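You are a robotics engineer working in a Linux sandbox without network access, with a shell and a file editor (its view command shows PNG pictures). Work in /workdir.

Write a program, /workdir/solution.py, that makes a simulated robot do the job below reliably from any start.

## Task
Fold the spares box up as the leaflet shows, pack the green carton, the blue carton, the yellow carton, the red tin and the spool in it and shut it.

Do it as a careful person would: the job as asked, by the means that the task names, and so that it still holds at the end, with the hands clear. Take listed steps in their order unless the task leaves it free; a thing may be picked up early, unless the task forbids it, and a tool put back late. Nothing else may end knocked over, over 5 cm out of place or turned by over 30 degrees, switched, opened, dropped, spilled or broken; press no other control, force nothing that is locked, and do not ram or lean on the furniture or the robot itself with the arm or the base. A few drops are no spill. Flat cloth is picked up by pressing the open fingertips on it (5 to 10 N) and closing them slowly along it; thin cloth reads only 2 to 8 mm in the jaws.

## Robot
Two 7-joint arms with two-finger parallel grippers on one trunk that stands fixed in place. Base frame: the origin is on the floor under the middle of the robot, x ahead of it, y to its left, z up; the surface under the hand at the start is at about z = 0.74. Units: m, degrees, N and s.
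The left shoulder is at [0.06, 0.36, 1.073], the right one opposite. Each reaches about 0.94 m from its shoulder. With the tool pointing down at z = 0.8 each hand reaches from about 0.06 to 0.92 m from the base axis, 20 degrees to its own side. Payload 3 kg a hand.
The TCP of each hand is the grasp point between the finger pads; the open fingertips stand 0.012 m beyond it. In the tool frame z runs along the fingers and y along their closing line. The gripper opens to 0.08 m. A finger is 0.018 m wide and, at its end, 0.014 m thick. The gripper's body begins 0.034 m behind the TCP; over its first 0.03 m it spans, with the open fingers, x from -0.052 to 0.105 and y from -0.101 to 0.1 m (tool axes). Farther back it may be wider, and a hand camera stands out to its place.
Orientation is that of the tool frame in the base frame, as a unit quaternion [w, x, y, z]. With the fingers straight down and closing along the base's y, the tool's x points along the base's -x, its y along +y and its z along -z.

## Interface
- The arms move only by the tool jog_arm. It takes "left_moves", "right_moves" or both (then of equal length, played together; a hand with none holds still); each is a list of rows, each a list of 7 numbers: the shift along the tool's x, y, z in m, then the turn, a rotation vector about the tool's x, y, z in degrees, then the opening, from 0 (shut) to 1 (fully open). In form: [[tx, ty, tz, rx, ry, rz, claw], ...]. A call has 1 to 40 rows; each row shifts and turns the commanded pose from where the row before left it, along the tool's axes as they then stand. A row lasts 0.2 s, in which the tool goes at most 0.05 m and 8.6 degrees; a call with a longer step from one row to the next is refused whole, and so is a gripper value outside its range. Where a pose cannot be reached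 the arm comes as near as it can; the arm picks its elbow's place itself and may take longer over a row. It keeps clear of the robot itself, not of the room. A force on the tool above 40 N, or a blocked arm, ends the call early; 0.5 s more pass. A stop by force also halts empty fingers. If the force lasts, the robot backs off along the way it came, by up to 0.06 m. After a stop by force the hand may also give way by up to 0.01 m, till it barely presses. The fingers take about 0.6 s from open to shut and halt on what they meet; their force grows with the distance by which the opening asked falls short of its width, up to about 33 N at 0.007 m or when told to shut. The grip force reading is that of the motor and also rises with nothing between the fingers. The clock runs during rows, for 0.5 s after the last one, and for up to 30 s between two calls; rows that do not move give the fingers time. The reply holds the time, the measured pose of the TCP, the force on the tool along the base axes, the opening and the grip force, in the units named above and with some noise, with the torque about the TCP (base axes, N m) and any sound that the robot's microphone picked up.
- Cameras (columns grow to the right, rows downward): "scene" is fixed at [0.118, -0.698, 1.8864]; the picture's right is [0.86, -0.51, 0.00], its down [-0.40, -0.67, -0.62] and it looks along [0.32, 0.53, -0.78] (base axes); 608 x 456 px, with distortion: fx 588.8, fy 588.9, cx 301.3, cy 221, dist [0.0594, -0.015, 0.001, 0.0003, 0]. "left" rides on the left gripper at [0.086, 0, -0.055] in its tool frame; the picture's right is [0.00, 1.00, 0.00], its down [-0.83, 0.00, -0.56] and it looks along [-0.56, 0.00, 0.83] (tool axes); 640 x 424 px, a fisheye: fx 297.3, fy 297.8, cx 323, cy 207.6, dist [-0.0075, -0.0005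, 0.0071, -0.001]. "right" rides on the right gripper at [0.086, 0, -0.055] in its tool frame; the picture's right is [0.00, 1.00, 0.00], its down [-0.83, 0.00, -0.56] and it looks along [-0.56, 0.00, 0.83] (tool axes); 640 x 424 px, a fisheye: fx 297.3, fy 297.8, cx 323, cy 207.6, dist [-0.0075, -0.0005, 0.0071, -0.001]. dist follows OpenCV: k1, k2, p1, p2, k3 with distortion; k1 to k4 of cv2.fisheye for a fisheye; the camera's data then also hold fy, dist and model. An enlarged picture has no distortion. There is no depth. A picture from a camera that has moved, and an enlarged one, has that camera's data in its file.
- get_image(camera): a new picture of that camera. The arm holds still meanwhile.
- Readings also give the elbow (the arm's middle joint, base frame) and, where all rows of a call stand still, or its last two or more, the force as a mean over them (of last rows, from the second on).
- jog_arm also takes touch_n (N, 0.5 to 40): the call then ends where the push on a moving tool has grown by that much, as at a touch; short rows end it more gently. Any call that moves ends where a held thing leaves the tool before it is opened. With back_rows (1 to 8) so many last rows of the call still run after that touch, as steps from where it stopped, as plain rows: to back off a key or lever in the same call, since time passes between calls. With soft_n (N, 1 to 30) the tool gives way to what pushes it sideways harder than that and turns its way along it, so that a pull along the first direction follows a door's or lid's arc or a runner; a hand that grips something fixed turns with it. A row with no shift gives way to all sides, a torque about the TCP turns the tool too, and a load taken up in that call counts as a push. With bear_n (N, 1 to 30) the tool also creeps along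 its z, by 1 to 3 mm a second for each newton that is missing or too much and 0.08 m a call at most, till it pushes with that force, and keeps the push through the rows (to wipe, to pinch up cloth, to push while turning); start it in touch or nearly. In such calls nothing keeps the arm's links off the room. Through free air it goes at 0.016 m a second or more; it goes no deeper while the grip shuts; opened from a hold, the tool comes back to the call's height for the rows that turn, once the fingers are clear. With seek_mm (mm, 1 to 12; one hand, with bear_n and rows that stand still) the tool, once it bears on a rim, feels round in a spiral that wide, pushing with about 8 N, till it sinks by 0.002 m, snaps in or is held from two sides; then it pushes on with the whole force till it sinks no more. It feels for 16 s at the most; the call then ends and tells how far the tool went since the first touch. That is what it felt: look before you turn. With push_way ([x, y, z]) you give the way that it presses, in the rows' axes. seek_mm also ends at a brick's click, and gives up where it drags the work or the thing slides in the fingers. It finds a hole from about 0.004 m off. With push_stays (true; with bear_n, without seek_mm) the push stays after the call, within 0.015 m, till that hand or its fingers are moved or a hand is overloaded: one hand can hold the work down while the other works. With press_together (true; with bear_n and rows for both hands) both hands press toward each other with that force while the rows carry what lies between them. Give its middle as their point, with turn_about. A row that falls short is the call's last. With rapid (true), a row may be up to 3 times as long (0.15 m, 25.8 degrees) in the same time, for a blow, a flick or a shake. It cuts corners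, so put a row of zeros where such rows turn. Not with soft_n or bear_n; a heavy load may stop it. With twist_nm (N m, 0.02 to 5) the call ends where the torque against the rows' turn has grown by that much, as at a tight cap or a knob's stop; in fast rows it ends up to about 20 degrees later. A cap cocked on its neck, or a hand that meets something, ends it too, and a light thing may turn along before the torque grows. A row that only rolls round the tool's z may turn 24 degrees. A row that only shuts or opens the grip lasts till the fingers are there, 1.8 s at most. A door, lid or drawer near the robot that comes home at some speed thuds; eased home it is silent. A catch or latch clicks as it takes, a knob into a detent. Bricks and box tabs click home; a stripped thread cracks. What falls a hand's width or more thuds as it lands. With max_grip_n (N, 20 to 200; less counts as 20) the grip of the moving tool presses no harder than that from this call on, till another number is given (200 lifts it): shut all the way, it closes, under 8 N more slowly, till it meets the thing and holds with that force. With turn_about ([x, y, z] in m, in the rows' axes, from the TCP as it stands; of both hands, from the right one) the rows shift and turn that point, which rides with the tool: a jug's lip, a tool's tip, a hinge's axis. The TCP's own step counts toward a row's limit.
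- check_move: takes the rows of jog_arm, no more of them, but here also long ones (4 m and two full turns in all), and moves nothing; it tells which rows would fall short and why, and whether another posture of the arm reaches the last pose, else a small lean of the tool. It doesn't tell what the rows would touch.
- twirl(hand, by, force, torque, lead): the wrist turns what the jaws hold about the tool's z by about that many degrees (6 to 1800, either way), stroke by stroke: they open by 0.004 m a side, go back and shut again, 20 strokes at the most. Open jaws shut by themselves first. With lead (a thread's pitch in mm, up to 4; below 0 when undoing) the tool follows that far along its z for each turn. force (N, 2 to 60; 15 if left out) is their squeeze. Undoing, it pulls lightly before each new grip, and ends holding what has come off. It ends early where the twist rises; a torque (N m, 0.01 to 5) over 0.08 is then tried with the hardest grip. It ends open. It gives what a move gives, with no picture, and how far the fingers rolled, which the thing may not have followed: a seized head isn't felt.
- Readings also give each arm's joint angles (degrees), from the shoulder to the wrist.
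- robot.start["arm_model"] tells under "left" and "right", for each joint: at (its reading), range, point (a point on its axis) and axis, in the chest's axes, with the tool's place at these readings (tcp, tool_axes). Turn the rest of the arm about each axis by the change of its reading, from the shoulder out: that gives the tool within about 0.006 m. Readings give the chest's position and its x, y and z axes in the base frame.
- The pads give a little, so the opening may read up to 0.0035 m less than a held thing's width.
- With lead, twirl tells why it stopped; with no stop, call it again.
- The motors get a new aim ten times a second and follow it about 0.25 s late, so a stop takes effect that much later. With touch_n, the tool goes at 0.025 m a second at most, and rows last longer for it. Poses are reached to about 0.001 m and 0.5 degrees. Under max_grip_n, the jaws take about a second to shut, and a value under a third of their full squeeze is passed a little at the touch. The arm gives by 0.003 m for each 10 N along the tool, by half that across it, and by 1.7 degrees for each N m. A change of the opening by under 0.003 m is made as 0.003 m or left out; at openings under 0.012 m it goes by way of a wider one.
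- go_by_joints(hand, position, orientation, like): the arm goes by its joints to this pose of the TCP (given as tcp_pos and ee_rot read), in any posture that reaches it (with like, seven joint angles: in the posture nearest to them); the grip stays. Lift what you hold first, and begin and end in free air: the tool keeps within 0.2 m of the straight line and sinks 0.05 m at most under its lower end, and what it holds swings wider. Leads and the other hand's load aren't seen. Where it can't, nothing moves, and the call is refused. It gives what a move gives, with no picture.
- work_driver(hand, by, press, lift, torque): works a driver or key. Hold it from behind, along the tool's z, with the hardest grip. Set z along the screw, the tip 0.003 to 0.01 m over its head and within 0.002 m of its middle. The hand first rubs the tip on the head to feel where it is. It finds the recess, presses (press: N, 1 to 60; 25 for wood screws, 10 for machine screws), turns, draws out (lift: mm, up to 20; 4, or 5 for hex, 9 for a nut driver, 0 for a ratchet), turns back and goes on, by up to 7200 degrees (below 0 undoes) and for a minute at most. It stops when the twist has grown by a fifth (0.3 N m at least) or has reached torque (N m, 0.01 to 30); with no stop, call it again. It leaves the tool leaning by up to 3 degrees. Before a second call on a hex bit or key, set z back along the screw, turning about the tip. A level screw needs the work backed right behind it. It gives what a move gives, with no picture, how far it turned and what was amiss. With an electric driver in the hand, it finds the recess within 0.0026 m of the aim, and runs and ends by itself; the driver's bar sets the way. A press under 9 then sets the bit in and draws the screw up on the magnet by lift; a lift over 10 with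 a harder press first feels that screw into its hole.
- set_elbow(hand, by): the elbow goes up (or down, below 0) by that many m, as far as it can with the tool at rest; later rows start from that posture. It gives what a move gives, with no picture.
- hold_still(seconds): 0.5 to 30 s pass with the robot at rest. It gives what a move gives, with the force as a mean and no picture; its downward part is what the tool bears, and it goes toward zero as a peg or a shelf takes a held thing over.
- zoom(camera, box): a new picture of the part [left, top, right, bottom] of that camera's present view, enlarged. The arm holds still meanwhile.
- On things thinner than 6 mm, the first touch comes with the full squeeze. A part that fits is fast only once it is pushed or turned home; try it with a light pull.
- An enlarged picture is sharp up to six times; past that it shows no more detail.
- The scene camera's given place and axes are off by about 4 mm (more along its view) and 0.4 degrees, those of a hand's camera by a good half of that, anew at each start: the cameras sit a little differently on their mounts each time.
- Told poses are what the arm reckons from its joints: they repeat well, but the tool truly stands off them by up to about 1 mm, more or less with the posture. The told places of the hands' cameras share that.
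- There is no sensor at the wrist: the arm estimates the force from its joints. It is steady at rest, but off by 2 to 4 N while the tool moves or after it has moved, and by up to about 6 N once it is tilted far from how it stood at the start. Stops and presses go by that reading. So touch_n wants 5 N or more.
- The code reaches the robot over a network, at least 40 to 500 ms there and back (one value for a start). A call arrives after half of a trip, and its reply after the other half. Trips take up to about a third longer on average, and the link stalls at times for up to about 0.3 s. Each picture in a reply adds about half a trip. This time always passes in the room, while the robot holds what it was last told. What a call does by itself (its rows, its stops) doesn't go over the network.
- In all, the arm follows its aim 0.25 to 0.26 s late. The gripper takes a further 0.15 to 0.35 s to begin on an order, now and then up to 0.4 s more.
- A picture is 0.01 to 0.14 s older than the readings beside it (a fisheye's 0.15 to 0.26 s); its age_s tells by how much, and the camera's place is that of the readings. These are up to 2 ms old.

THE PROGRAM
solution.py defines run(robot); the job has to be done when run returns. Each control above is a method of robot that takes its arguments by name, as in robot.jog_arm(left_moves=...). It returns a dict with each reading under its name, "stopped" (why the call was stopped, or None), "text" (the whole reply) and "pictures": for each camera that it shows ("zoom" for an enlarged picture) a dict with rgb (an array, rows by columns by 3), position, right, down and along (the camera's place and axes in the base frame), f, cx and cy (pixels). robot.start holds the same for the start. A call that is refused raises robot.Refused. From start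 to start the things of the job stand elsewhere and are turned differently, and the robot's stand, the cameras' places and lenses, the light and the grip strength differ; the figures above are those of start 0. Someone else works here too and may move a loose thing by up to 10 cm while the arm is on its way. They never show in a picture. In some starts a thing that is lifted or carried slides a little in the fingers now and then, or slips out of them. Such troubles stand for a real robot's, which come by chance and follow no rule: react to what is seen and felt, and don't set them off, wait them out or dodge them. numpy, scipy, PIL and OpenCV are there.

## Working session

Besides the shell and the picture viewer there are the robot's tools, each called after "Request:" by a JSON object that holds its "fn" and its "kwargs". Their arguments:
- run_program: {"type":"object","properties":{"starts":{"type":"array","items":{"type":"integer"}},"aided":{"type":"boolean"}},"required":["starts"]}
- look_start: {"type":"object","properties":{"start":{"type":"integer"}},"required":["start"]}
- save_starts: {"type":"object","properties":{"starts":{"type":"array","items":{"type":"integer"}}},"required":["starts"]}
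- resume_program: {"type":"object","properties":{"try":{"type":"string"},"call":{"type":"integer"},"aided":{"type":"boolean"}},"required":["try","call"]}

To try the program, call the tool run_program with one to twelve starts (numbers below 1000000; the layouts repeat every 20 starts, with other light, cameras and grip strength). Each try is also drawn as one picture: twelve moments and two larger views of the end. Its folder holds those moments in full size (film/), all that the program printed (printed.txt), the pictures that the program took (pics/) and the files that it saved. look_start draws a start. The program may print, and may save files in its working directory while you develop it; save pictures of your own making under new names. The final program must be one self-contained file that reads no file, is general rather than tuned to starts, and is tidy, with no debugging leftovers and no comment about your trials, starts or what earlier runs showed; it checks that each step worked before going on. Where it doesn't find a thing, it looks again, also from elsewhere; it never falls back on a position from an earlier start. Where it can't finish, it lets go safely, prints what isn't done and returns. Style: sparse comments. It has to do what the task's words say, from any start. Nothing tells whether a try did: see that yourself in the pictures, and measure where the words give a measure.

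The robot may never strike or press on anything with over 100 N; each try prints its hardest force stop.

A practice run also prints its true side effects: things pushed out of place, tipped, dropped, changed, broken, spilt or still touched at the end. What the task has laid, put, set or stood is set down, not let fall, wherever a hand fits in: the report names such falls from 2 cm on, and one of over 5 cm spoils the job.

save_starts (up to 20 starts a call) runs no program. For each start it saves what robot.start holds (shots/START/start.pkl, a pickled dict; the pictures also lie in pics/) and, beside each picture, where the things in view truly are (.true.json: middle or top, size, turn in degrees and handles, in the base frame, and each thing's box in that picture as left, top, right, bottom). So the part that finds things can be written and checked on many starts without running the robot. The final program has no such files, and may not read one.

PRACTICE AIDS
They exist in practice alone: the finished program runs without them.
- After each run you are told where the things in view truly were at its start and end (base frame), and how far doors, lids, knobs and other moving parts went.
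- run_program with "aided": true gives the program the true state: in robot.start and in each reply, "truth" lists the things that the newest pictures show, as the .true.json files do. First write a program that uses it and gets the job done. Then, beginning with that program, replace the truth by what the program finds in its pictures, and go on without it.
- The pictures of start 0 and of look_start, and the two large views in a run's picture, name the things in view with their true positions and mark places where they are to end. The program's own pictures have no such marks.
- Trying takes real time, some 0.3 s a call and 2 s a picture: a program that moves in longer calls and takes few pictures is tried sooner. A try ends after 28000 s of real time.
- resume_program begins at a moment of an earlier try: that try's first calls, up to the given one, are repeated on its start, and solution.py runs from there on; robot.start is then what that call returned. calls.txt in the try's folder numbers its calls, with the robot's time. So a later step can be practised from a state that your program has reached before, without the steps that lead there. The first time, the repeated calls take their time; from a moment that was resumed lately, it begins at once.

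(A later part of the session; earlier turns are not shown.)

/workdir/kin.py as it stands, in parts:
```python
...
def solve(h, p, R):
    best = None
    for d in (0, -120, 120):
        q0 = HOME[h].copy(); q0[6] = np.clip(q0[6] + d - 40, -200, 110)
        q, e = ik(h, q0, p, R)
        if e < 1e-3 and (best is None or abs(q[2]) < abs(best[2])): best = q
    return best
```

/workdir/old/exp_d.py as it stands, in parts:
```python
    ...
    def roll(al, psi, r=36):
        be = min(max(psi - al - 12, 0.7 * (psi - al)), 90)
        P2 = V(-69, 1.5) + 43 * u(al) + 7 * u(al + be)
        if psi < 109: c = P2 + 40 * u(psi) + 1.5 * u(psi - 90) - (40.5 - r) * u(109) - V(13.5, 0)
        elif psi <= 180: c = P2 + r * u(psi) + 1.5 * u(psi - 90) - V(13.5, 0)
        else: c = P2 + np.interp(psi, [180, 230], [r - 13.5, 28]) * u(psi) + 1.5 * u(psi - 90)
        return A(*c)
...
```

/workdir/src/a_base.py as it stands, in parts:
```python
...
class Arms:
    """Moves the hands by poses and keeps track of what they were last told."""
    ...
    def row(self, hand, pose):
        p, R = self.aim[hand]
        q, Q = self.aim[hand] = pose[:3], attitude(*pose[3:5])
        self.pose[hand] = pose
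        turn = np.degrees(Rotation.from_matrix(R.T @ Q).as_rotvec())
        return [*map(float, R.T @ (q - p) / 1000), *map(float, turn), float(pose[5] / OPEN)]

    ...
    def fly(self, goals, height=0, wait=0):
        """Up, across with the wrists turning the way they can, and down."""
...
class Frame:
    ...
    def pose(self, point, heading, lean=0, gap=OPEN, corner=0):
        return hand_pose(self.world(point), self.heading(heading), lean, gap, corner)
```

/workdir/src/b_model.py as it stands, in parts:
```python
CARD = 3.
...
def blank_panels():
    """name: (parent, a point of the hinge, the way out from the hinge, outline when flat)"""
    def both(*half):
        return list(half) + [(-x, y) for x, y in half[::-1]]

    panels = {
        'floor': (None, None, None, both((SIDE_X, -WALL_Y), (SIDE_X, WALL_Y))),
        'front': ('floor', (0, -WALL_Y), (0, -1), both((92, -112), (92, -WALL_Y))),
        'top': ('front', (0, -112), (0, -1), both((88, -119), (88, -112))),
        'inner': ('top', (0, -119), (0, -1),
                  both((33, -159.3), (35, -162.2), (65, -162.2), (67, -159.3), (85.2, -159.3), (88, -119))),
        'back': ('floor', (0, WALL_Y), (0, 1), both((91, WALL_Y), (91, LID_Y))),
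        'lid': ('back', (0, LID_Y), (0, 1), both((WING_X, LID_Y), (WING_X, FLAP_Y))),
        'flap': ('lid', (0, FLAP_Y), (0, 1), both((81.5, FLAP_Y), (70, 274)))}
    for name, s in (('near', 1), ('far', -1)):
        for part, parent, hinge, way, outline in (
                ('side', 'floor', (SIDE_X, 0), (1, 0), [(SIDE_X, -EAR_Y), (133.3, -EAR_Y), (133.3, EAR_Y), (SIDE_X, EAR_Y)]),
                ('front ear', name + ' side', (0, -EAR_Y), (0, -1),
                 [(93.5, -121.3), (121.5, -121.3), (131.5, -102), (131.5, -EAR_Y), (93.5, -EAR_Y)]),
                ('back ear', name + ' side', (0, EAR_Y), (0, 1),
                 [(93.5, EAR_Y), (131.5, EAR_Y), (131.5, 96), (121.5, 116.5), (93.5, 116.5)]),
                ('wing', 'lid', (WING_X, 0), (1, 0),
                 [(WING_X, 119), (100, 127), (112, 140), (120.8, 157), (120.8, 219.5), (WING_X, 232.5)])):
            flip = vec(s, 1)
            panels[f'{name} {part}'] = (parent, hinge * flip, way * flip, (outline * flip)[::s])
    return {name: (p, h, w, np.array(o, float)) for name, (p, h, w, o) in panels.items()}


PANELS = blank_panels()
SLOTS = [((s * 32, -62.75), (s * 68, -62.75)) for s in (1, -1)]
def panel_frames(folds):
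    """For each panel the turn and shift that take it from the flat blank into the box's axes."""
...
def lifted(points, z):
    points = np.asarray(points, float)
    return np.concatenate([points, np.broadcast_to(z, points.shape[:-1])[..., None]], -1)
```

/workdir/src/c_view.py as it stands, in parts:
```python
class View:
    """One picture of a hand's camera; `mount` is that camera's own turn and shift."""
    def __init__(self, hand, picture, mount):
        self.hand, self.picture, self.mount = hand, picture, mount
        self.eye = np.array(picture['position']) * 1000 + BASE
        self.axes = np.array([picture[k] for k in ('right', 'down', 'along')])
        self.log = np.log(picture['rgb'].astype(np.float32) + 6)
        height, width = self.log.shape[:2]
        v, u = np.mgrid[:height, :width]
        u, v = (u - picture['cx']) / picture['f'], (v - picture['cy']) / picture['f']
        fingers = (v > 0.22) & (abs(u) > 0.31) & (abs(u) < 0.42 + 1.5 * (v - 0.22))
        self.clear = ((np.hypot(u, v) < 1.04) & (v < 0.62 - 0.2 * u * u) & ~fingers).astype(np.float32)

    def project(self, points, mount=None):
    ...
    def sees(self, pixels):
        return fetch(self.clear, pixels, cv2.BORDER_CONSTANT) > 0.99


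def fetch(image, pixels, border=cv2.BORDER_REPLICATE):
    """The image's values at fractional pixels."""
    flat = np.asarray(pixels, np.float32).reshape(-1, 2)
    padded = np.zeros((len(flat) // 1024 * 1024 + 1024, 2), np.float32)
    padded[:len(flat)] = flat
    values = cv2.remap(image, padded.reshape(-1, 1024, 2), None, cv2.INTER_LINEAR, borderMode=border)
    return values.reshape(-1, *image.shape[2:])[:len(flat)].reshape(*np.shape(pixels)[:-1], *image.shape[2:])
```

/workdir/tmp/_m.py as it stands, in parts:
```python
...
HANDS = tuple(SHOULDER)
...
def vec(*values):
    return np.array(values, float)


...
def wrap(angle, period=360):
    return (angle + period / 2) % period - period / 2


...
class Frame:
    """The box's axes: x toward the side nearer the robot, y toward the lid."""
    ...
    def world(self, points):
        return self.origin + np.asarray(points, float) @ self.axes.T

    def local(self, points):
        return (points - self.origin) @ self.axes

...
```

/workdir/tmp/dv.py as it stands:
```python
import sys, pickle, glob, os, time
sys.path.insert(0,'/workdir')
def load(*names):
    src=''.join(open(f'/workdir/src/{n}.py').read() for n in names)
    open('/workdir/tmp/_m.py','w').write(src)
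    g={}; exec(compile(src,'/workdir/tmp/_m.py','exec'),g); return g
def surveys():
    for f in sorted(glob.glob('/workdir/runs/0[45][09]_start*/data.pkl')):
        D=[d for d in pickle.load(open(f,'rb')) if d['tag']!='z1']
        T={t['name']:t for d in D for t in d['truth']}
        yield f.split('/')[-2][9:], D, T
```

View /workdir/tmp/v.png

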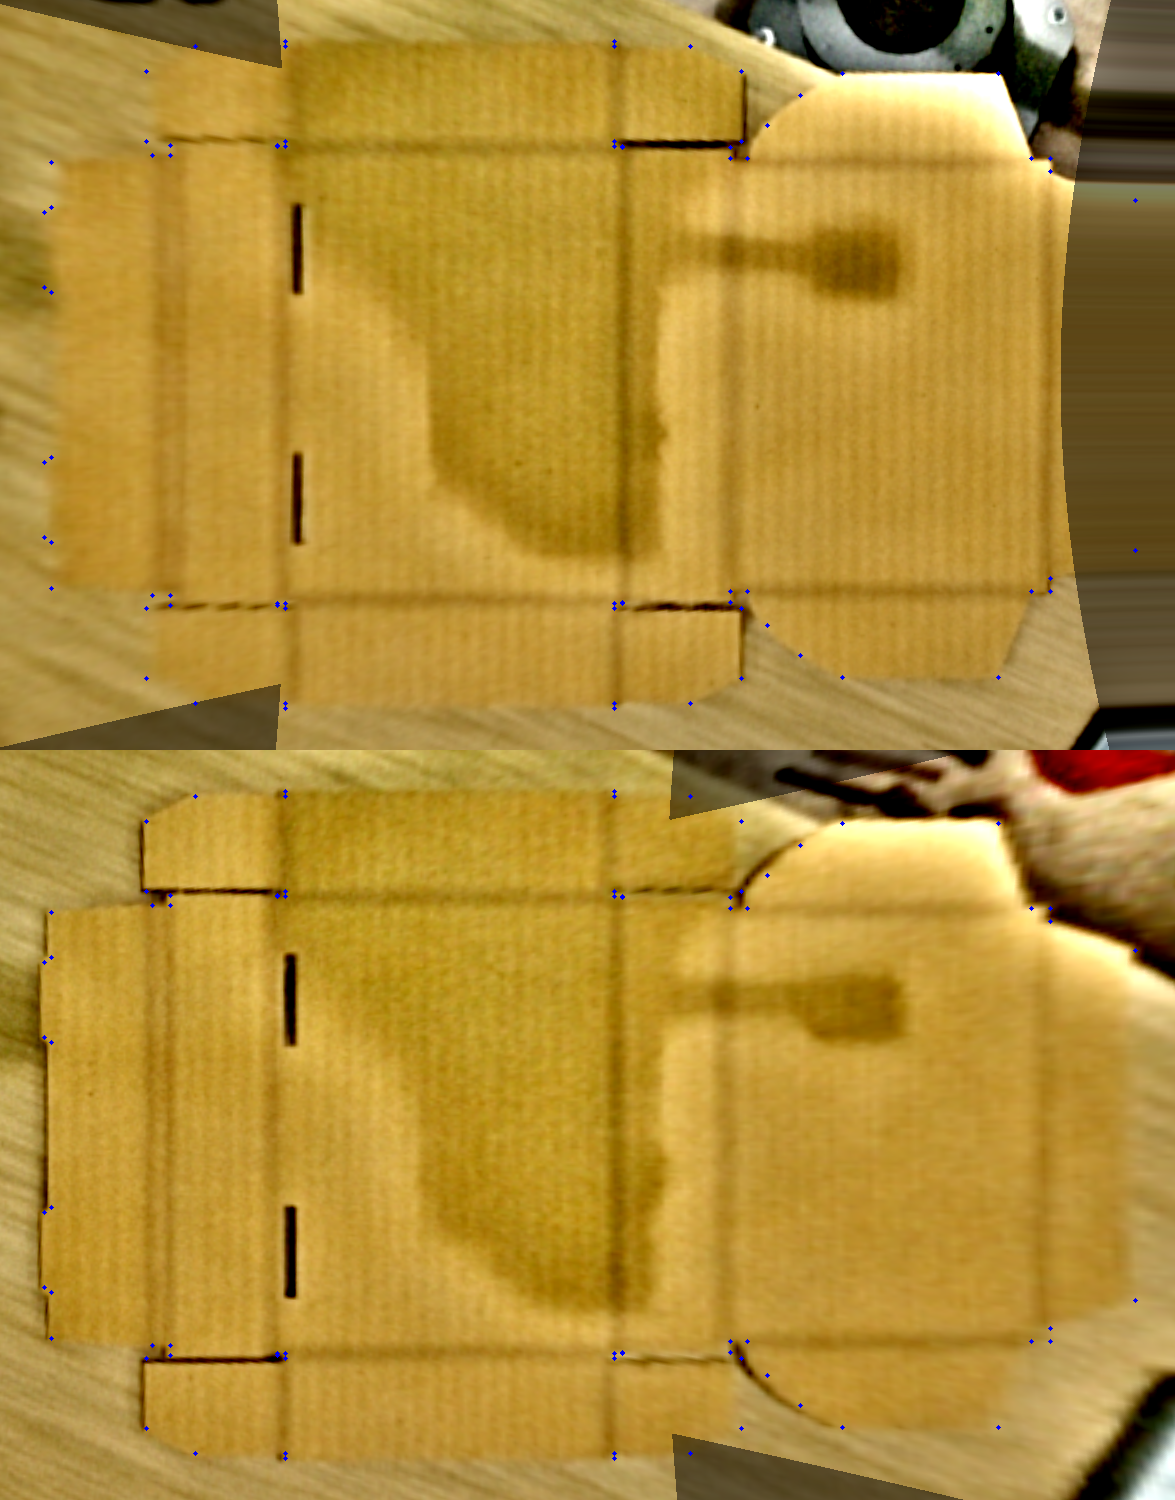

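```bash
cd /workdir && sed -i 's/(100, 127), (112, 140)/(102, 126), (114, 140)/' src/b_model.py && cat >> src/b_model.py <<'EOF'


def panel_chart():
    """The flat blank at 1 mm a cell, each cell holding its panel's number."""
    chart = np.full((600, 300), -1, np.int16)
    for i, (*_, outline) in enumerate(PANELS.values()):
        cv2.fillPoly(chart, [np.round((outline + (150, 300)) * 8).astype(np.int32)], i, shift=3)
    return chart


def panel_at(points):
    x, y = (np.clip(np.round(points[..., i] + half), 0, 2 * half - 1).astype(int) for i, half in enumerate((150, 300)))
    return CHART[y, x]


def box_marks():
    """Short stretches of the creases, cut edges and slots: panel, kind, middle and outward direction."""
    marks = []

    def add(panel, kind, a, b):
        length = np.linalg.norm(b - a)
        count = int(round(length / 7))
        for s in (np.arange(count) + 0.5) / max(count, 1):
            marks.append((panel, kind, a + s * (b - a), vec(b[1] - a[1], a[0] - b[0]) / length))

    for i, (_, hinge, way, outline) in enumerate(PANELS.values()):
        for a, b in zip(outline, np.roll(outline, -1, 0)):
            hinged = hinge is not None and max(abs(np.dot(p - hinge, way)) for p in (a, b)) < 0.1
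            add(i, CREASE if hinged else CUT, a, b)
    for a, b in SLOTS:
        add(0, SLOT, vec(*a), vec(*b))
    panel, kind, middle, out = map(np.array, zip(*marks))
    parents = np.array([NAMES.index(p) if p else -1 for p, *_ in PANELS.values()] + [-1])
    keep = (kind != CUT) | (parents[panel_at(middle + 1.2 * out)] != panel)
    return panel[keep], kind[keep], lifted(middle[keep], CARD / 2), lifted(out[keep], 0)


NAMES = list(PANELS)
CREASE, CUT, SLOT = range(3)
CHART = panel_chart()
MARKS = box_marks()


def hidden(points, eye, frames):
    """Which of the points a panel hides from the eye (all in the box's axes)."""
    blocked = np.zeros(len(points), bool)
    for i, (R, t) in enumerate(frames.values()):
        p, e = (points - t) @ R, (eye - t) @ R
        share = (CARD / 2 - p[:, 2]) / (e[2] - p[:, 2] + 1e-9)
        blocked |= (share > 0.008) & (share < 1) & (panel_at(p + share[:, None] * (e - p)) == i)
    return blocked
EOF
cat > src/d_fit.py <<'EOF'


def dot(a, b):
    return np.sum(a * b, -1)


class Trace:
    """The box's marks as one view should show them, and how well the picture answers beside each."""

    def __init__(self, view, frame, folds, reach, panels=NAMES):
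        frames, eye = panel_frames(folds), frame.local(view.eye)
        chosen = np.isin(MARKS[0], [NAMES.index(name) for name in panels])
        panel, kind, flat, out = (m[chosen] for m in MARKS)
        R, t = (np.array(part)[panel] for part in zip(*frames.values()))
        middle, out, up = dot(R, flat[:, None]) + t, dot(R, out[:, None]), R[:, :, 2]
        ray = (eye - middle) / np.linalg.norm(eye - middle, axis=1, keepdims=True)
        face = np.sign(dot(ray, up))
        scale = view.picture['f'] / np.linalg.norm(eye - middle, axis=1)
        along = np.cross(up, out)
        slant = np.linalg.norm(np.cross(ray, along), axis=1) + 1e-6
        cut_width = CARD * dot(ray, out) / slant * scale
        dark = (kind != CUT) | (cut_width > 0.8)
        width = np.where(kind == CUT, cut_width, 5 * abs(dot(ray, up)) / slant * scale)
        lift = np.where((kind == CUT) & (cut_width > 0), 0, face * CARD / 2)
        flat = flat + lifted(np.zeros((len(flat), 2)), lift)
        points = middle + lift[:, None] * up
        pixels = view.project(frame.world(points))
        angle = np.array([abs(folds.get(name, 0)) for name in NAMES])[panel]
        keep = view.sees(pixels) & ~hidden(points, eye, frames) & (slant > 0.3)
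        keep &= (kind == CUT) | (face > 0) & (width > 1.2) & (angle < 8)
        self.view, self.panel, self.flat, self.kind = view, panel[keep], flat[keep], kind[keep]
        self.pixels, self.dark = pixels[keep], dark[keep]
        run = view.project(frame.world(points[keep] + along[keep])) - self.pixels
        normal = run[:, ::-1] * (1, -1) / np.linalg.norm(run, axis=1, keepdims=True)
        outward = view.project(frame.world(points[keep] + out[keep])) - self.pixels
        self.normal = normal * np.sign(dot(normal, outward))[:, None]
        self.answers = self.measure(run, np.clip(width[keep], 0, 7), reach)

    def measure(self, run, width, reach):
        offsets = np.arange(-reach, reach + 1.)

        def profile(aside):
            centre = self.pixels[:, None] + (offsets + np.reshape(aside, (-1, 1)))[..., None] * self.normal[:, None]
            return sum(fetch(self.view.tones, centre + s * run[:, None]) for s in (-2.4, -0.8, 0.8, 2.4)) / 4

        gap = np.where(self.dark, width / 2 + 1.6, 1.4)
        inner, outer = profile(-gap), profile(gap)
        middle = (profile(-width / 6) + profile(width / 6))[..., 0] / 2
        light, warmth = np.moveaxis(inner - outer, -1, 0)
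        ridge = (inner + outer)[..., 0] / 2 - middle - 0.35 * abs(light)
        ridge /= np.where(self.kind == CREASE, 0.04, 0.1)[:, None]
        step = np.hypot(np.maximum(warmth, 0) / 0.07, light / 0.16) - 0.25
        answer = np.where(self.dark[:, None], ridge, step)
        return answer / (1 + abs(answer))

    def shift(self, frame, folds, mount=None):
        """How far each mark moves across its line if box or camera stand otherwise."""
        R, t = (np.array(part)[self.panel] for part in zip(*panel_frames(folds).values()))
        points = frame.world(dot(R, self.flat[:, None]) + t)
        return dot(self.view.project(points, mount) - self.pixels, self.normal)


def best_fit(slopes, answers, spread, windows=(3, 2, 2, 1.5)):
    """The change of the unknowns that lays the marks on the nearest strong answers."""
    offsets = np.arange(answers.shape[1]) - answers.shape[1] // 2
    rows, change = np.arange(len(answers)), np.zeros(slopes.shape[1])
    for window in windows:
        apart = offsets - (slopes @ change)[:, None]
        peak = np.clip(np.argmax(answers - 0.25 * (apart / window) ** 2, 1), 1, len(offsets) - 2)
        a, b, c = (answers[rows, peak + i] for i in (-1, 0, 1))
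        found = offsets[peak] + np.clip((a - c) / (2 * np.minimum(a - 2 * b + c, -1e-3)), -1, 1)
        for _ in range(3):
            weight = np.maximum(b, 0) ** 2 / (1 + ((found - slopes @ change) / (0.4 * window)) ** 2)
            change = np.linalg.solve(slopes.T * weight @ slopes + np.diag(1 / np.square(spread)), slopes.T * weight @ found)
    return change


def place_slopes(trace, frame, folds):
    return np.stack([trace.shift(Frame(frame.place + d, frame.mirror), folds) for d in np.eye(3)], 1)


def search_place(views, frame, folds, span=9, turn=3, panels=NAMES):
    """The best place on a grid round the given one."""
    reach = 18
    grid = np.mgrid[-span:span + 1:1.5, -span:span + 1:1.5, -turn:turn + 0.1:0.5].reshape(3, -1)
    total = 0
    for view in views:
        trace = Trace(view, frame, folds, reach, panels)
        answers = np.pad(ndimage.maximum_filter1d(trace.answers, 2) + trace.answers, ((0, 0), (1, 1)))
        index = np.clip(np.round(place_slopes(trace, frame, folds) @ grid).astype(int) + reach + 1, 0, 2 * reach + 2)
        total = total + np.take_along_axis(answers, index, 1).sum(0)
    return Frame(frame.place + grid[:, np.argmax(total)], frame.mirror)


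def refine_place(views, frame, folds, panels=NAMES):
    for _ in range(2):
        traces = [Trace(view, frame, folds, 6, panels) for view in views]
        slopes = np.concatenate([place_slopes(t, frame, folds) for t in traces])
        frame = Frame(frame.place + best_fit(slopes, np.concatenate([t.answers for t in traces]), (5, 5, 2)), frame.mirror)
    return frame


def agreement(views, frame, folds, panels=NAMES):
    """The mean answer of the pictures at the marks."""
    answers = np.concatenate([Trace(view, frame, folds, 1, panels).answers for view in views])
    return np.sum(answers[:, 1]) / (len(answers) + 5)


def calibrate(views, frame, mounts):
    """Fits both cameras' mounts, with the blank's place, to views of the flat blank."""
    spread = vec(20, 20, 10, *[0.25] * 3, *[2.] * 3, *[0.25] * 3, *[2.] * 3)
    for windows in ((5, 4, 3), (3, 2, 2), (2, 1.5, 1.5)):
        slopes, answers = [], []
        for view in views:
            trace, first = Trace(view, frame, {}, 9), 3 + 6 * HANDS.index(view.hand)
            block = np.zeros((len(trace.pixels), 15))
            block[:, :3] = place_slopes(trace, frame, {})
            block[:, first:first + 6] = np.stack([trace.shift(frame, {}, view.mount + d) for d in np.eye(6)], 1)
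            slopes.append(block)
            answers.append(trace.answers)
        change = best_fit(np.concatenate(slopes), np.concatenate(answers), spread, windows)
        frame = Frame(frame.place + change[:3], frame.mirror)
        for hand, part in zip(HANDS, change[3:].reshape(2, 6)):
            mounts[hand] += part
    return frame


CELL = 4.
GRID = np.stack(np.meshgrid(np.arange(140, 1000, CELL), np.arange(-760, 760, CELL), indexing='ij'), -1)


def from_above(view, z=0):
    """The view's tones laid out on the table's grid, and which cells it sees."""
    pixels = view.project(lifted(GRID, z))
    steep = np.linalg.norm(GRID - view.eye[:2], axis=-1) < 2.2 * view.eye[2]
    return fetch(view.tones, pixels), view.sees(pixels) & steep


def table_tones(tones, seen):
    """The bare table's light, warmth and greenness, as the commonest ones in the middle of the view."""
    cells = tones[seen & (abs(GRID[..., 0] - 600) < 180) & (abs(GRID[..., 1]) < 550)]
    cells = cells[cells[:, 1] > np.percentile(cells[:, 1], 80) - 0.3]
    return np.median(cells[cells[:, 1] < np.median(cells[:, 1]) + 0.02], 0)


def box_shadow(frame, folds, eye):
    """The cells of the table that the box covers as seen from the eye, round the box's own place."""
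    half = 95
    mask = np.zeros((2 * half + 1, 2 * half + 1), np.uint8)
    for (R, t), (*_, outline) in zip(panel_frames(folds).values(), PANELS.values()):
        p = frame.world(lifted(outline, CARD / 2) @ R.T + t)
        p = eye + (p - eye) * (eye[2] / np.maximum(eye[2] - p[:, 2:], 40))
        cv2.fillPoly(mask, [np.round(((p - frame.origin)[:, 1::-1] / CELL + half) * 8).astype(np.int32)], 1, shift=3)
    ring = cv2.dilate(mask, np.ones((9, 9))) - mask
    rim = mask - cv2.erode(mask, np.ones((9, 9)))
    return (mask / mask.sum() + rim / rim.sum()) / 2 - ring / ring.sum()


def likely_places(views, frame, folds, yaws, within, count=4):
    """Places where the box's outline holds warmer colour than what lies round it, best first."""
    warm = []
    for view in views:
        tones, seen = from_above(view)
        warm.append((np.clip(tones[..., 1] - table_tones(tones, seen)[1], 0, 0.14) - 0.05) * seen)
    near = np.linalg.norm(GRID - frame.place[:2], axis=-1) < within
    found = []
    for yaw in yaws:
        turned = Frame((*frame.place[:2], yaw), frame.mirror)
        score = sum(cv2.filter2D(w, -1, box_shadow(turned, folds, v.eye), borderType=cv2.BORDER_CONSTANT)
                    for v, w in zip(views, warm))
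        cell = np.unravel_index(np.argmax(np.where(near, score, -1)), near.shape)
        found.append((score[cell], (*GRID[cell], yaw)))
    places = []
    for _, place in sorted(found, reverse=True):
        if all(abs(wrap(place[2] - p[2])) > 5 for p in places):
            places.append(place)
    return [Frame(place, frame.mirror) for place in places[:count]]
EOF
python3 - <<'EOF'
s=open('/workdir/src/c_view.py').read()
s=s.replace("""        self.log = np.log(picture['rgb'].astype(np.float32) + 6)
        height, width = self.log.shape[:2]
""","""        red, green, blue = np.moveaxis(np.log(picture['rgb'].astype(np.float32) + 6), -1, 0)
        self.tones = np.dstack([(red + green + blue) / 3, red - blue, green - (red + blue) / 2])
        height, width = red.shape
""")
open('/workdir/src/c_view.py','w').write(s)
s=open('/workdir/src/d_fit.py').read()
s=s.replace("light, warmth = np.moveaxis","light, warmth, _ = np.moveaxis")
open('/workdir/src/d_fit.py','w').write(s)
EOF
cat > tmp/v2.py <<'EOF'
from dv import *
globals().update(load('a_base','b_model','c_view','d_fit'))
np.set_printoptions(precision=2,suppress=True,linewidth=200)
for n,D,T in surveys():
    b=T['spares box']; tp=vec(b['centre'][0]*1000,b['centre'][1]*1000,b['yaw'])
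    err=lambda f: np.r_[f.place[:2]-tp[:2],wrap(f.place[2]-tp[2])]
    mounts={h:np.zeros(6) for h in HANDS}
    V=[View(d['hand'],d['pic'],mounts[d['hand']]) for d in D]
    t=time.time()
    C=likely_places(V[:2],Frame((560,0,0),1),{},np.arange(0,360,4),330); t1=time.time()-t
    R=[refine_place(V[:2],search_place(V[:2],c,{}),{}) for c in C]
    A=[agreement(V[:2],r,{}) for r in R]; f=R[np.argmax(A)]
    print(n,err(C[0]),np.array(A),err(f),end=' ')
    f=calibrate(V,f,mounts)
    print(err(f),'ag %.2f %.2f'%(agreement(V[:2],f,{}),agreement(V[4:],f,{})),'t %.1f %.1f'%(t1,time.time()-t))
    print('    ',mounts['left'],mounts['right'],np.abs([refine_place([v],f,{}).place-f.place for v in V]).max(0))
EOF
cd tmp && python3 v2.py
```

```text
24 [-4. -1.  0.] [0.41 0.02 0.41 0.03] [-1.3  -1.39 -0.24] [-0.69 -0.41 -0.24] ag 0.47 0.46 t 1.3 1.8
     [ 0.12 -0.17 -0.08  1.6   0.32  1.78] [ 0.09  0.13 -0.22 -1.96 -0.58 -0.7 ] [0.66 0.73 0.13]
21 [-2. -2.  2.] [0.27 0.02 0.27 0.02] [-0.48 -2.28  0.53] [-0.31  0.22  0.31] ag 0.42 0.45 t 1.2 1.7
     [ 0.06  0.07 -0.11 -0.83 -0.33  4.48] [ 0.03 -0.24 -0.22 -0.58  1.06 -0.75] [0.84 0.41 0.15]
22 [-2. -2. -2.] [0.36 0.   0.36 0.03] [-3.67 -3.04 -0.05] [-0.52 -0.41  0.19] ag 0.45 0.46 t 1.2 1.7
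     [ 0.11 -0.32  0.26 -0.69 -1.51 -0.47] [ 0.24 -0.21  0.11  0.47  0.41 -4.84] [0.64 0.59 0.06]
26 [-1. -1.  0.] [0.31 0.02 0.32 0.02] [-2.98 -3.49 -0.23] [ 0.23 -1.08  0.04] ag 0.44 0.44 t 1.2 1.7
     [ 0.02 -0.04  0.24  1.17  0.1  -0.42] [ 0.15 -0.14  0.03 -1.78 -1.4  -2.09] [0.48 0.19 0.13]
29 [-5. -2.  1.] [ 0.27 -0.01  0.27 -0.02] [-2.49 -1.06 -0.25] [0.09 0.19 0.12] ag 0.40 0.41 t 1.1 1.6
     [-0.01 -0.2  -0.02  1.97 -0.33 -6.42] [ 0.32  0.17 -0.01 -1.59 -0.43  0.87] [0.43 0.5  0.2 ]
30 [-1. -8.  0.] [ 0.2  -0.01  0.2  -0.03] [-0.81 -5.78  0.44] [ 0.39 -1.72  0.16] ag 0.46 0.47 t 1.2 1.8
     [ 0.09  0.04 -0.11 -3.24  2.59 -4.62] [ 0.3  -0.25  0.02  2.33 -2.84  2.3 ] [1.02 0.3  0.09]
33 [-2.  1. -1.] [0.4  0.04 0.03 0.4 ] [-2.23  0.07 -0.02] [-0.41  0.45 -0.06] ag 0.46 0.48 t 1.2 1.8
     [-0.22 -0.03 -0.24 -2.4  -5.01  2.02] [-0.05 -0.11  0.07  1.07 -1.32 -2.41] [0.74 0.45 0.07]
34 [ 0. -3.  0.] [0.42 0.03 0.03 0.42] [-1.67 -2.05  0.22] [-0.37 -0.92  0.17] ag 0.43 0.44 t 1.2 1.7
     [ 0.23 -0.05  0.06 -1.14  1.61 -0.2 ] [ 0.05 -0.12  0.12 -0.19  0.42 -2.26] [1.23 0.19 0.18]
36 [0. 1. 1.] [ 0.32 -0.    0.31  0.32] [-0.06  1.16  0.4 ] [-0.29  0.98  0.34] ag 0.43 0.45 t 1.2 1.7
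     [-0.05 -0.11 -0.    0.49 -1.01  2.64] [-0.31 -0.21  0.11 -0.59  1.52 -4.97] [0.5  0.25 0.08]
37 [ 2. -3.  0.] [0.31 0.03 0.3  0.02] [ 0.24 -1.47 -0.2 ] [ 0.18 -0.45 -0.12] ag 0.45 0.45 t 1.0 1.6
     [ 0.16 -0.22  0.03 -0.    2.8  -4.42] [ 0.14 -0.18 -0.08  1.48  1.23 -1.76] [0.79 0.75 0.15]
39 [-2.  0.  1.] [0.38 0.05 0.39 0.04] [-3.34 -1.33 -0.57] [-0.2   0.31 -0.26] ag 0.48 0.45 t 1.2 1.7
     [-0.13  0.01  0.2  -0.84 -1.66  1.51] [ 0.38 -0.22  0.   -1.01 -0.07 -4.41] [1.43 0.61 0.14]
```

```bash
cd /workdir
cat > src/t_zone.py <<'EOF'

import pickle, copy
def run(robot):
    arms = Arms(robot); out = {}
    f = Frame((520, 50, 150), 1)
    arms.fly({'left': f.pose((140, 60, 200), 0), 'right': f.pose((-140, 60, 200), 180)}, wait=2)
    keep = copy.deepcopy((arms.aim, arms.pose))
    for yaw in (140, 150, 160, 170):
        for x in (420, 490, 560, 630):
            for y in (-40, 40, 120, 200):
                f = Frame((x, y, yaw), 1)
                for name, s, yy, px, pz, pl in (('S1', 1, 0, 66, 22, 20), ('S2', -1, 0, 66, 22, 20), ('W1', 1, 188, 60, 8, 0), ('W2', -1, 188, 60, 8, 0)):
                    arms.aim, arms.pose = copy.deepcopy(keep)
                    P, H = HANDS[::s]; hp = 0 if s > 0 else 180
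                    rows = {P: [], H: []}
                    for hx in (130, 110, 100, 90, 80, 70, 60, 50, 40, 30, 20):
                        rows[P].append(arms.row(P, f.pose((s * (px + (60 if hx == 130 else 0)), yy, pz), hp, pl, 40, -9)))
                        rows[H].append(arms.row(H, f.pose((-s * hx, yy, 3), hp + 180, 20, 40, 9)))
                    out[yaw, x, y, name] = robot.check_move(left_moves=rows['left'], right_moves=rows['right'])['text']
    pickle.dump(out, open('zone.pkl', 'wb'))
EOF
cat src/a_base.py src/t_zone.py > solution.py
```

```text
(no output)
```

Request:
{"fn": "run_program", "kwargs": {"starts": [28], "aided": true}}

```text
start 28: the program ran to its end; ended at 29 s after 257 calls; force stops 0; side effects: none; picture: runs/051_start28/film.png
truly, at the start (base frame, m): spares box middle [0.547, 0.023, 0.741], turned -160.0 degrees; green carton middle [0.585, 0.343, 0.757], turned -111.0 degrees; spares box inside top [0.547, 0.021, 0.743], turned -160.0 degrees; blue carton middle [0.51, 0.372, 0.757], turned -111.0 degrees; yellow carton middle [0.44, 0.4, 0.756], turned -111.0 degrees; red tin middle [0.521, -0.39, 0.755], turned 104.0 degrees; spool middle [0.618, -0.365, 0.756], turned 104.0 degrees; spares box lid middle [0.606, -0.143, 0.741], turned to -0.0 degrees (shut 90.0, open 0.0); spares box back wall middle [0.577, -0.063, 0.741], turned to -0.0 degrees (shut 90.0, open 0.0); spares box right lid wing middle [0.51, -0.18, 0.741], turned to 0.0 degrees (shut 90.0, open 0.0); spares box right back ear middle [0.471, -0.1, 0.741], turned to 0.0 degrees (shut 90.0, open 0.0); spares box lid flap middle [0.633, -0.22, 0.741], turned to 0.0 degrees (shut 90.0, open 0.0); spares box left lid wing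 middle [0.704, -0.111, 0.741], turned to 0.0 degrees (shut 90.0, open 0.0); spares box left front ear middle [0.622, 0.148, 0.741], turned to -0.0 degrees (shut 90.0, open 0.0); spares box left back ear middle [0.683, -0.024, 0.741], turned to 0.0 degrees (shut 90.0, open 0.0); grey spares tray middle [0.515, 0.371, 0.747], turned -111.0 degrees
truly, at the end (base frame, m): spares box middle [0.547, 0.023, 0.741], turned -160.0 degrees; green carton middle [0.585, 0.343, 0.757], turned -111.0 degrees; spares box inside top [0.547, 0.021, 0.743], turned -160.0 degrees; blue carton middle [0.51, 0.372, 0.757], turned -111.0 degrees; yellow carton middle [0.44, 0.4, 0.756], turned -111.0 degrees; red tin middle [0.521, -0.39, 0.755], turned 104.0 degrees; spool middle [0.618, -0.365, 0.756], turned 104.0 degrees; spares box back wall middle [0.577, -0.063, 0.741], turned to -0.0 degrees (shut 90.0, open 0.0); spares box right front ear middle [0.409, 0.073, 0.741], turned to -0.0 degrees (shut 90.0, open 0.0); spares box lid middle [0.606, -0.143, 0.741], turned to -0.0 degrees (shut 90.0, open 0.0); spares box left back ear middle [0.683, -0.024, 0.741], turned to 0.0 degrees (shut 90.0, open 0.0); spares box left lid wing middle [0.704, -0.111, 0.741], turned to 0.0 degrees (shut 90.0, open 0.0); spares box right side middle [0.44, -0.015, 0.741], turned to 0.0 degrees (shut 90.0, open 0.0); spares box left side middle [0.654, 0.061, 0.741], turned to 0.0 degrees (shut 90.0, open 0.0); spares box right back ear middle [0.471, -0.1, 0.741], turned to 0.0 degrees (shut 90.0, open 0.0); spares box right lid wing middle [0.51, -0.18, 0.741], turned to 0.0 degrees (shut 90.0, open 0.0)
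truly, parts that move: spares box lid turns from 90 (shut) to 0 (open) degrees: -0 at the start, -0 to -0 on the way, -0 at the end; spares box back wall turns from 90 (shut) to 0 (open) degrees: -0 at the start, -0 to -0 on the way, -0 at the end; spares box right lid wing turns from 90 (shut) to 0 (open) degrees: 0 at the start, 0 to 0 on the way, 0 at the end; spares box right back ear turns from 90 (shut) to 0 (open) degrees: 0 at the start, 0 to 0 on the way, 0 at the end; spares box lid flap turns from 90 (shut) to 0 (open) degrees: 0 at the start, 0 to 0 on the way, 0 at the end; spares box left lid wing turns from 90 (shut) to 0 (open) degrees: 0 at the start, 0 to 0 on the way, 0 at the end; spares box left front ear turns from 90 (shut) to 0 (open) degrees: -0 at the start, -0 to -0 on the way, -0 at the end; spares box left back ear turns from 90 (shut) to 0 (open) degrees: 0 at the start, 0 to 0 on the way, 0 at the end
```

```bash
cd /workdir && python3 -c "
import pickle,glob
Z=pickle.load(open(glob.glob('runs/051*/zone.pkl')[0],'rb'))
for k in [(150,490,40,'S1'),(170,490,40,'W1')]: print(k,Z[k][:900])
"
```

```text
(150, 490, 40, 'S1') every row is in reach
(170, 490, 40, 'W1') right hand would fall short: row 11 (row 11: the arm would meet the other arm; short by 0.01 m and 0.0 degrees; another posture of the arm reaches the last pose)
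```

```bash
cd /workdir && cat > tmp/z2.py <<'EOF'
import pickle,glob,re,collections
Z=pickle.load(open(glob.glob('runs/051*/zone.pkl')[0],'rb'))
hx=(130,110,100,90,80,70,60,50,40,30,20); why=collections.Counter()
def c(t):
    if 'every row' in t: return '  .'
    r=min(int(x) for x in re.findall(r'\(row (\d+):',t)); w=re.findall(r'\(row \d+: ([^;]*)',t); why.update(w)
    return '%3d'%hx[r-1] if 'other arm' in w[0] else '  X'
for yaw in (140,150,160,170):
    print('yaw',yaw,' y=-40,40,120,200  (S1 S2 W1 W2)')
    for x in (420,490,560,630): print(x,' | '.join(''.join(c(Z[yaw,x,y,n]) for n in ('S1','S2','W1','W2')) for y in (-40,40,120,200)))
print(why)
EOF
python3 tmp/z2.py
```

```text
yaw 140  y=-40,40,120,200  (S1 S2 W1 W2)
420   .  .  . 40 |   .  .  .  . |   .  .  .  . |   . 40  .  .
490   .  .  . 50 |   .  .  . 30 |   .  .  .  . |   .  .  .  .
560   .  .  . 60 |   .  .  . 40 |   .  .  .  . |   .  .  .  .
630   .  .  . 60 |   .  .  . 50 |   X  X  . 30 |   X  X  .  .
yaw 150  y=-40,40,120,200  (S1 S2 W1 W2)
420   .  .  . 70 |   .  .  . 40 |   .  .  .  . |   .  .  .  .
490   .  .  . 70 |   .  .  . 50 |   .  .  . 30 |  20  .  .  .
560   .  .  . 70 |   .  .  . 60 |   .  .  . 40 |   X  X  . 30
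630   .  .  . 70 |   .  X  . 60 |   X  X  . 60 |   X  X  . 40
yaw 160  y=-40,40,120,200  (S1 S2 W1 W2)
420   .  .  . 80 |   .  .  . 60 |   .  .  . 40 |   .  .  . 30
490   .  .  . 80 |   .  .  . 70 |   .  .  . 60 |  20  .  . 40
560   .  . 30 80 |   .  .  . 70 |   .  X  . 60 |   X  X  . 50
630   .  X 40 80 |   X  X 30 80 |   X  X  . 70 |   X  X  . 60
yaw 170  y=-40,40,120,200  (S1 S2 W1 W2)
420   .  . 30 90 |   .  .  . 70 |   .  .  . 70 |   .  .  . 50
490   .  . 50 80 |   .  . 20 80 |   .  .  . 70 |   X  X  . 60
560   .  . 30 80 |   .  . 30 80 |   X  X 30 80 |   X  X 30 70
630   X  X 40 70 |   X  X 30 80 |   X  X 50 80 |   X  X  X 70
Counter({'the arm would meet the other arm': 69, 'the arm is stretched': 36})
```

```bash
cd /workdir
cut -c1-150 runs/021*/printed.txt | head -14; echo; cut -c1-200 runs/024*/printed.txt runs/025*/printed.txt | grep -v preload | head -10; echo; cut -c1-170 runs/030*/printed.txt | sed 's/[RL][bf]e=[0-9]* //g' | head -14; echo; cut -c1-170 runs/031*/printed.txt runs/032*/printed.txt | sed 's/[RL][bf]e=[0-9]* //g' | grep -v "^left\|^right\|^chest" | head -16; tail -14 runs/026*/solution.py | head -0; grep -n "ear(g, '" runs/02[345]*/solution.py
```

```text
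  preload 1 -5.2 8.6
p1 t=18 | r [130.4, 0.3, 34.9] e[-0.4, 0.3, -0.6] F[0.0, 1.8, -2.0] | Rs=2 box[-4, 1, 1] y-160 t0
rest t=19 | Rs=2 box[-4, 1, 1] y-160 t0
  preload 1 -6.5 8.5
90 t=26 | r [102.4, 0.1, 44.6] e[1.1, 0.1, -0.2] F[5.2, 2.2, 0.9] | Rs=81 box[-7, 1, 1] y-160 t0
135 t=28 | r [77.8, 0.3, 36.4] e[-0.2, 0.3, 0.8] F[4.6, 0.8, 2.6] | Rs=129 box[-7, 1, 1] y-160 t0
145 t=32 | r [71.9, -0.2, 34.1] e[-1.7, -0.2, 2.5] F[1.3, 1.9, 6.0] | Rs=136 Rbe=-2 Rfe=-2 box[-9, 1, 1] y-160 t0
155 t=34 | r [68.9, -0.7, 32.0] e[-0.9, -0.7, 5.2] F[4.5, 2.3, 14.8] | Rs=141 Rbe=-7 Rfe=-7 box[-10, 1, 1] y-160 t0
165 t=35 | r [65.4, -0.9, 30.6] e[-1.9, -0.9, 7.7] F[4.0, 2.8, 20.2] | Rs=144 Rbe=-15 Rfe=-15 box[-13, 0, 1] y-160 t0
175 t=36 | r [64.4, -0.8, 29.2] e[-1.2, -0.8, 9.2] F[7.0, 1.8, 23.6] | Rs=147 Rbe=-22 Rfe=-22 box[-13, 0, 1] y-160 t0
rest t=38 | Rs=84 Rbe=-8 Rfe=-8 box[-15, 0, 2] y-160 t0
  preload 0 -4.0 8.3
p1 t=50 | l [-136.1, -1.2, 37.4] e[-4.2, -1.2, 1.0] F[-8.3, 0.5, -0.8] | Ls=30 Rs=84 Rbe=-8 Rfe=-8 box[0, 0, 1] y-160 t0
rest t=51 | Ls=8 Rs=84 Rbe=-8 Rfe=-8 box[0, 0, 1] y-160 t0

pinch 19.9 0.2 t=135 | r [86.7, 40.3, 18.8] e[-0.3, -0.3, 0.2] F[-0.5, 0.8, -0.6] | Rfe=91 Rbe=-6 Rs=75 box[-51, -66, 2] y-171 t0
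rest t=139 | Rfe=85 Rs=76 Rbe=-6 Lfe=89 box[-50, -62, 2] y-170 t0
pinch 23.9 0.0 t=153 | r [-86.9, 40.4, 18.7] e[0.1, -0.2, 0.1] F[-1.7, 1.3, -0.2] | Rfe=82 Lbe=-5 Rs=79 Ls=70 box[-59, -66, 2] y-174 t0
rest t=156 | Rfe=82 Rs=79 Lbe=-5 box[-58, -63, 2] y-174 t0
ears t=161 | Rfe=82 Rs=79 Lfe=89 box[-58, -63, 2] y-174 t0
p1 t=183 | l [-0.8, -136.8, 73.8] e[-0.8, -0.1, -0.4] F[1.0, -0.8, -0.9] | r [-1.0, 8.5, 17.0] e[-0.5, -0.2, -0.2] F[6.3, 4.6, 26.7] | Rs=79 Ls=70 Rfe=82 Lfe=89 Rbe=-6 box[-1, -1, 1] y-174 t0
rest t=184 | Rs=79 Ls=70 Rfe=82 Lfe=89 Rbe=-6 box[-1, -1, 1] y-174 t0
45 t=198 | l [-1.2, -102.6, 85.7] e[-1.2, -0.2, -0.4] F[0.4, -1.4, -1.1] | Rs=78 Rfe=82 Lfe=89 Ls=70 Rbe=-6 box[-2, -1, 1] y-174 t0
72 t=200 | l [-1.2, -67.9, 106.9] e[-1.2, -0.2, -0.1] F[1.0, -0.8, -0.4] | Rs=78 Ls=70 Rfe=82 Lfe=89 Rbe=-6 box[-2, -1, 1] y-174 t0
Traceback (most recent call last):

hold t=201 | r [-1.0, 184.6, 17.6] e[0.0, 0.0, 0.0] F[6.5, 0.7, 20.3] | iw=1 wt=8 fw=37 box[0, 0, 1] y-160 t0
I t=209 | l [0.6, -81.0, 82.8] e[0.6, -0.0, 2.8] F[0.4, -2.8, 7.0] | iw=12 wt=27 fw=94 box[-1, 0, 1] y-160 t0
II t=211 | l [0.7, -74.2, 59.8] e[0.7, 1.8, 3.8] F[-1.1, -0.3, 8.0] | wt=82 iw=11 fw=87 box[-1, 0, 1] y-160 t0
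rest t=214 | l [0.4, -157.7, 88.6] e[0.4, -0.7, 0.6] F[0.2, 1.4, -0.4] | iw=2 wt=40 fw=47 box[-1, 0, 2] y-160 t0
(62, 114) t=217 | l [0.9, -109.7, 91.6] e[0.9, 0.2, -0.2] F[0.2, -0.9, 0.7] | iw=2 wt=48 fw=62 box[-1, 0, 1] y-160 t0
(76, 141) t=218 | l [0.8, -84.0, 85.0] e[0.8, -0.6, 0.5] F[-0.4, -0.8, 1.7] | iw=4 wt=58 fw=77 box[-1, 0, 1] y-160 t0
(80, 160) t=220 | l [0.6, -73.1, 74.1] e[0.6, -0.4, 0.8] F[-1.7, -1.5, 1.8] | wt=70 iw=7 fw=82 box[-1, 0, 1] y-160 t0
(82, 180) t=221 | l [0.5, -67.3, 60.5] e[0.5, 0.3, 1.5] F[-0.8, -0.9, 3.3] | wt=83 iw=11 fw=85 box[-1, 0, 1] y-160 t0
(83, 195) t=222 | l [0.7, -65.4, 54.6] e[0.7, 0.2, 2.4] F[-1.3, -0.8, 5.7] | wt=93 iw=11 fw=87 box[-1, 0, 1] y-160 t0
(84, 210) t=223 | l [0.6, -64.7, 50.1] e[0.6, 0.7, 4.7] F[-0.2, -2.4, 10.4] | wt=97 iw=14 fw=89 box[-1, 0, 1] y-160 t0
(85, 225) t=224 | l [0.3, -65.8, 42.6] e[0.3, 1.5, 4.0] F[-0.6, -0.7, 9.5] | wt=98 fw=89 iw=32 box[-1, 0, 1] y-160 t0
gap 35.3 1.1 t=228 | l [0.5, -64.5, 36.4] e[0.5, 1.0, 2.4] F[0.5, 1.1, 5.8] | wt=98 iw=37 fw=90 Rs=90 Ls=92 box[-1, -6, 1] y-160 t0
gap 23.9 6.2 t=230 | l [0.7, -65.4, 35.5] e[0.7, 0.1, 1.5] F[0.9, -0.3, 4.6] | wt=98 iw=47 fw=90 Rs=90 Ls=92 box[-1, -7, 1] y-160 t0
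gap 18.5 16.1 t=231 | l [0.6, -65.2, 35.3] e[0.6, 0.3, 1.3] F[1.1, -2.2, 5.9] | wt=98 iw=58 fw=90 Rs=90 Ls=91 box[0, -4, 1] y-160 t0

z 14 tilt 0 gap 33.6 0.0 t=236 | l [-0.1, -66.1, 25.8] e[-0.1, -0.6, -0.2] F[0.5, 0.7, 3.1] | iw=53 fw=88 wt=93 Rs=89 Ls=89 box[-1, -10, 1] y-160 t0
z 8 tilt 0 gap 30.4 2.4 t=238 | l [-0.2, -66.7, 19.8] e[-0.2, -1.2, -0.2] F[0.4, -0.1, 1.9] | iw=57 fw=88 wt=93 Rs=89 Ls=89 box[-2, -11, 1] y-160 t0
z 8 tilt 0 gap 19.5 13.5 t=240 | l [-0.5, -66.1, 20.0] e[-0.5, -0.6, 0.0] F[1.0, -0.8, 3.0] | iw=82 fw=88 wt=83 Rs=88 Ls=88 box[-2, -6, 3] y-160 t1
z 9 tilt 0 gap 9.2 14.1 t=241 | l [-0.3, -66.2, 20.2] e[-0.3, -0.7, -0.8] F[1.4, -0.8, 1.9] | fw=90 iw=108 wt=72 Rs=88 Ls=88 box[-1, -1, 4] y-160 t1
z 9 tilt 8 gap 9.0 22.2 t=243 | l [0.3, -68.3, 20.1] e[0.3, -1.1, -0.8] F[1.0, 0.3, 0.1] | fw=90 iw=108 wt=72 bw=-1 box[-1, -2, 13] y-160 t7
z 8 tilt -6 gap 9.9 21.3 t=245 | l [-0.4, -65.2, 20.2] e[-0.4, -0.9, 0.3] F[0.1, 0.3, 3.0] | fw=91 iw=103 wt=77 Rs=88 Ls=88 box[-2, 0, 3] y-159 t1
z 8 tilt 0 gap 9.2 18.9 t=246 | l [0.1, -66.4, 19.7] e[0.1, -0.9, -0.3] F[0.4, 0.1, 0.3] | fw=90 iw=104 wt=76 Rs=88 Ls=88 box[-2, -2, 4] y-159 t0
z 8 tilt 0 gap 30.2 0.1 t=248 | l [0.1, -66.3, 19.6] e[0.1, -0.8, -0.4] F[0.5, 0.0, 0.0] | iw=101 fw=90 wt=78 Rs=88 Ls=88 box[-1, -3, 2] y-159 t0
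end t=250 | wt=78 iw=101 fw=90 box[-1, -3, 2] y-159 t0
46 t=255 | l [-0.4, -64.2, 60.0] e[-0.4, 0.8, 2.0] F[1.8, -1.6, 4.6] | wt=81 iw=98 fw=90 Ls=89 Rs=89 box[0, 0, 1] y-159 t0
44 t=257 | l [-0.5, -63.1, 59.7] e[-0.5, 1.9, 3.7] F[2.5, -2.5, 9.9] | wt=81 iw=98 fw=91 Ls=89 Rs=89 box[0, 0, 1] y-159 t0
42 t=258 | l [-0.5, -63.1, 59.3] e[-0.5, 1.9, 5.3] F[2.8, -1.1, 14.0] | wt=83 iw=96 fw=90 Ls=89 Rs=89 box[0, 0, 1] y-159 t0
40 t=260 | l [-0.3, -63.1, 58.8] e[-0.3, 1.9, 6.8] F[3.5, -2.8, 19.7] | wt=87 iw=92 fw=91 Ls=89 Rs=89 box[0, 0, 1] y-159 t0
38 t=261 | l [-0.4, -62.9, 58.6] e[-0.4, 2.1, 8.6] F[4.3, -4.2, 25.1] | wt=89 iw=90 fw=91 Ls=89 Rs=89 box[0, 0, 1] y-159 t0
36 t=263 | l [-0.3, -62.9, 58.5] e[-0.3, 2.1, 10.5] F[5.0, -5.7, 30.5] | wt=90 iw=90 fw=91 Ls=89 Rs=89 box[0, 0, 1] y-159 t0
t: 263.0
runs/023_start8/solution.py:163:    ear(g, 'left', 1, -1, 24); g.shot('e1')
runs/023_start8/solution.py:165:    ear(g, 'left', -1, -1, 18); g.shot('e2'); g.say('end')
runs/024_start8/solution.py:205:    ear(g, 'right', 1, 1, 20)
runs/024_start8/solution.py:207:    ear(g, 'right', -1, 1, 24)
runs/025_start8/solution.py:207:    ear(g, 'right', 1, 1, 20)
runs/025_start8/solution.py:209:    ear(g, 'right', -1, 1, 24)
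```

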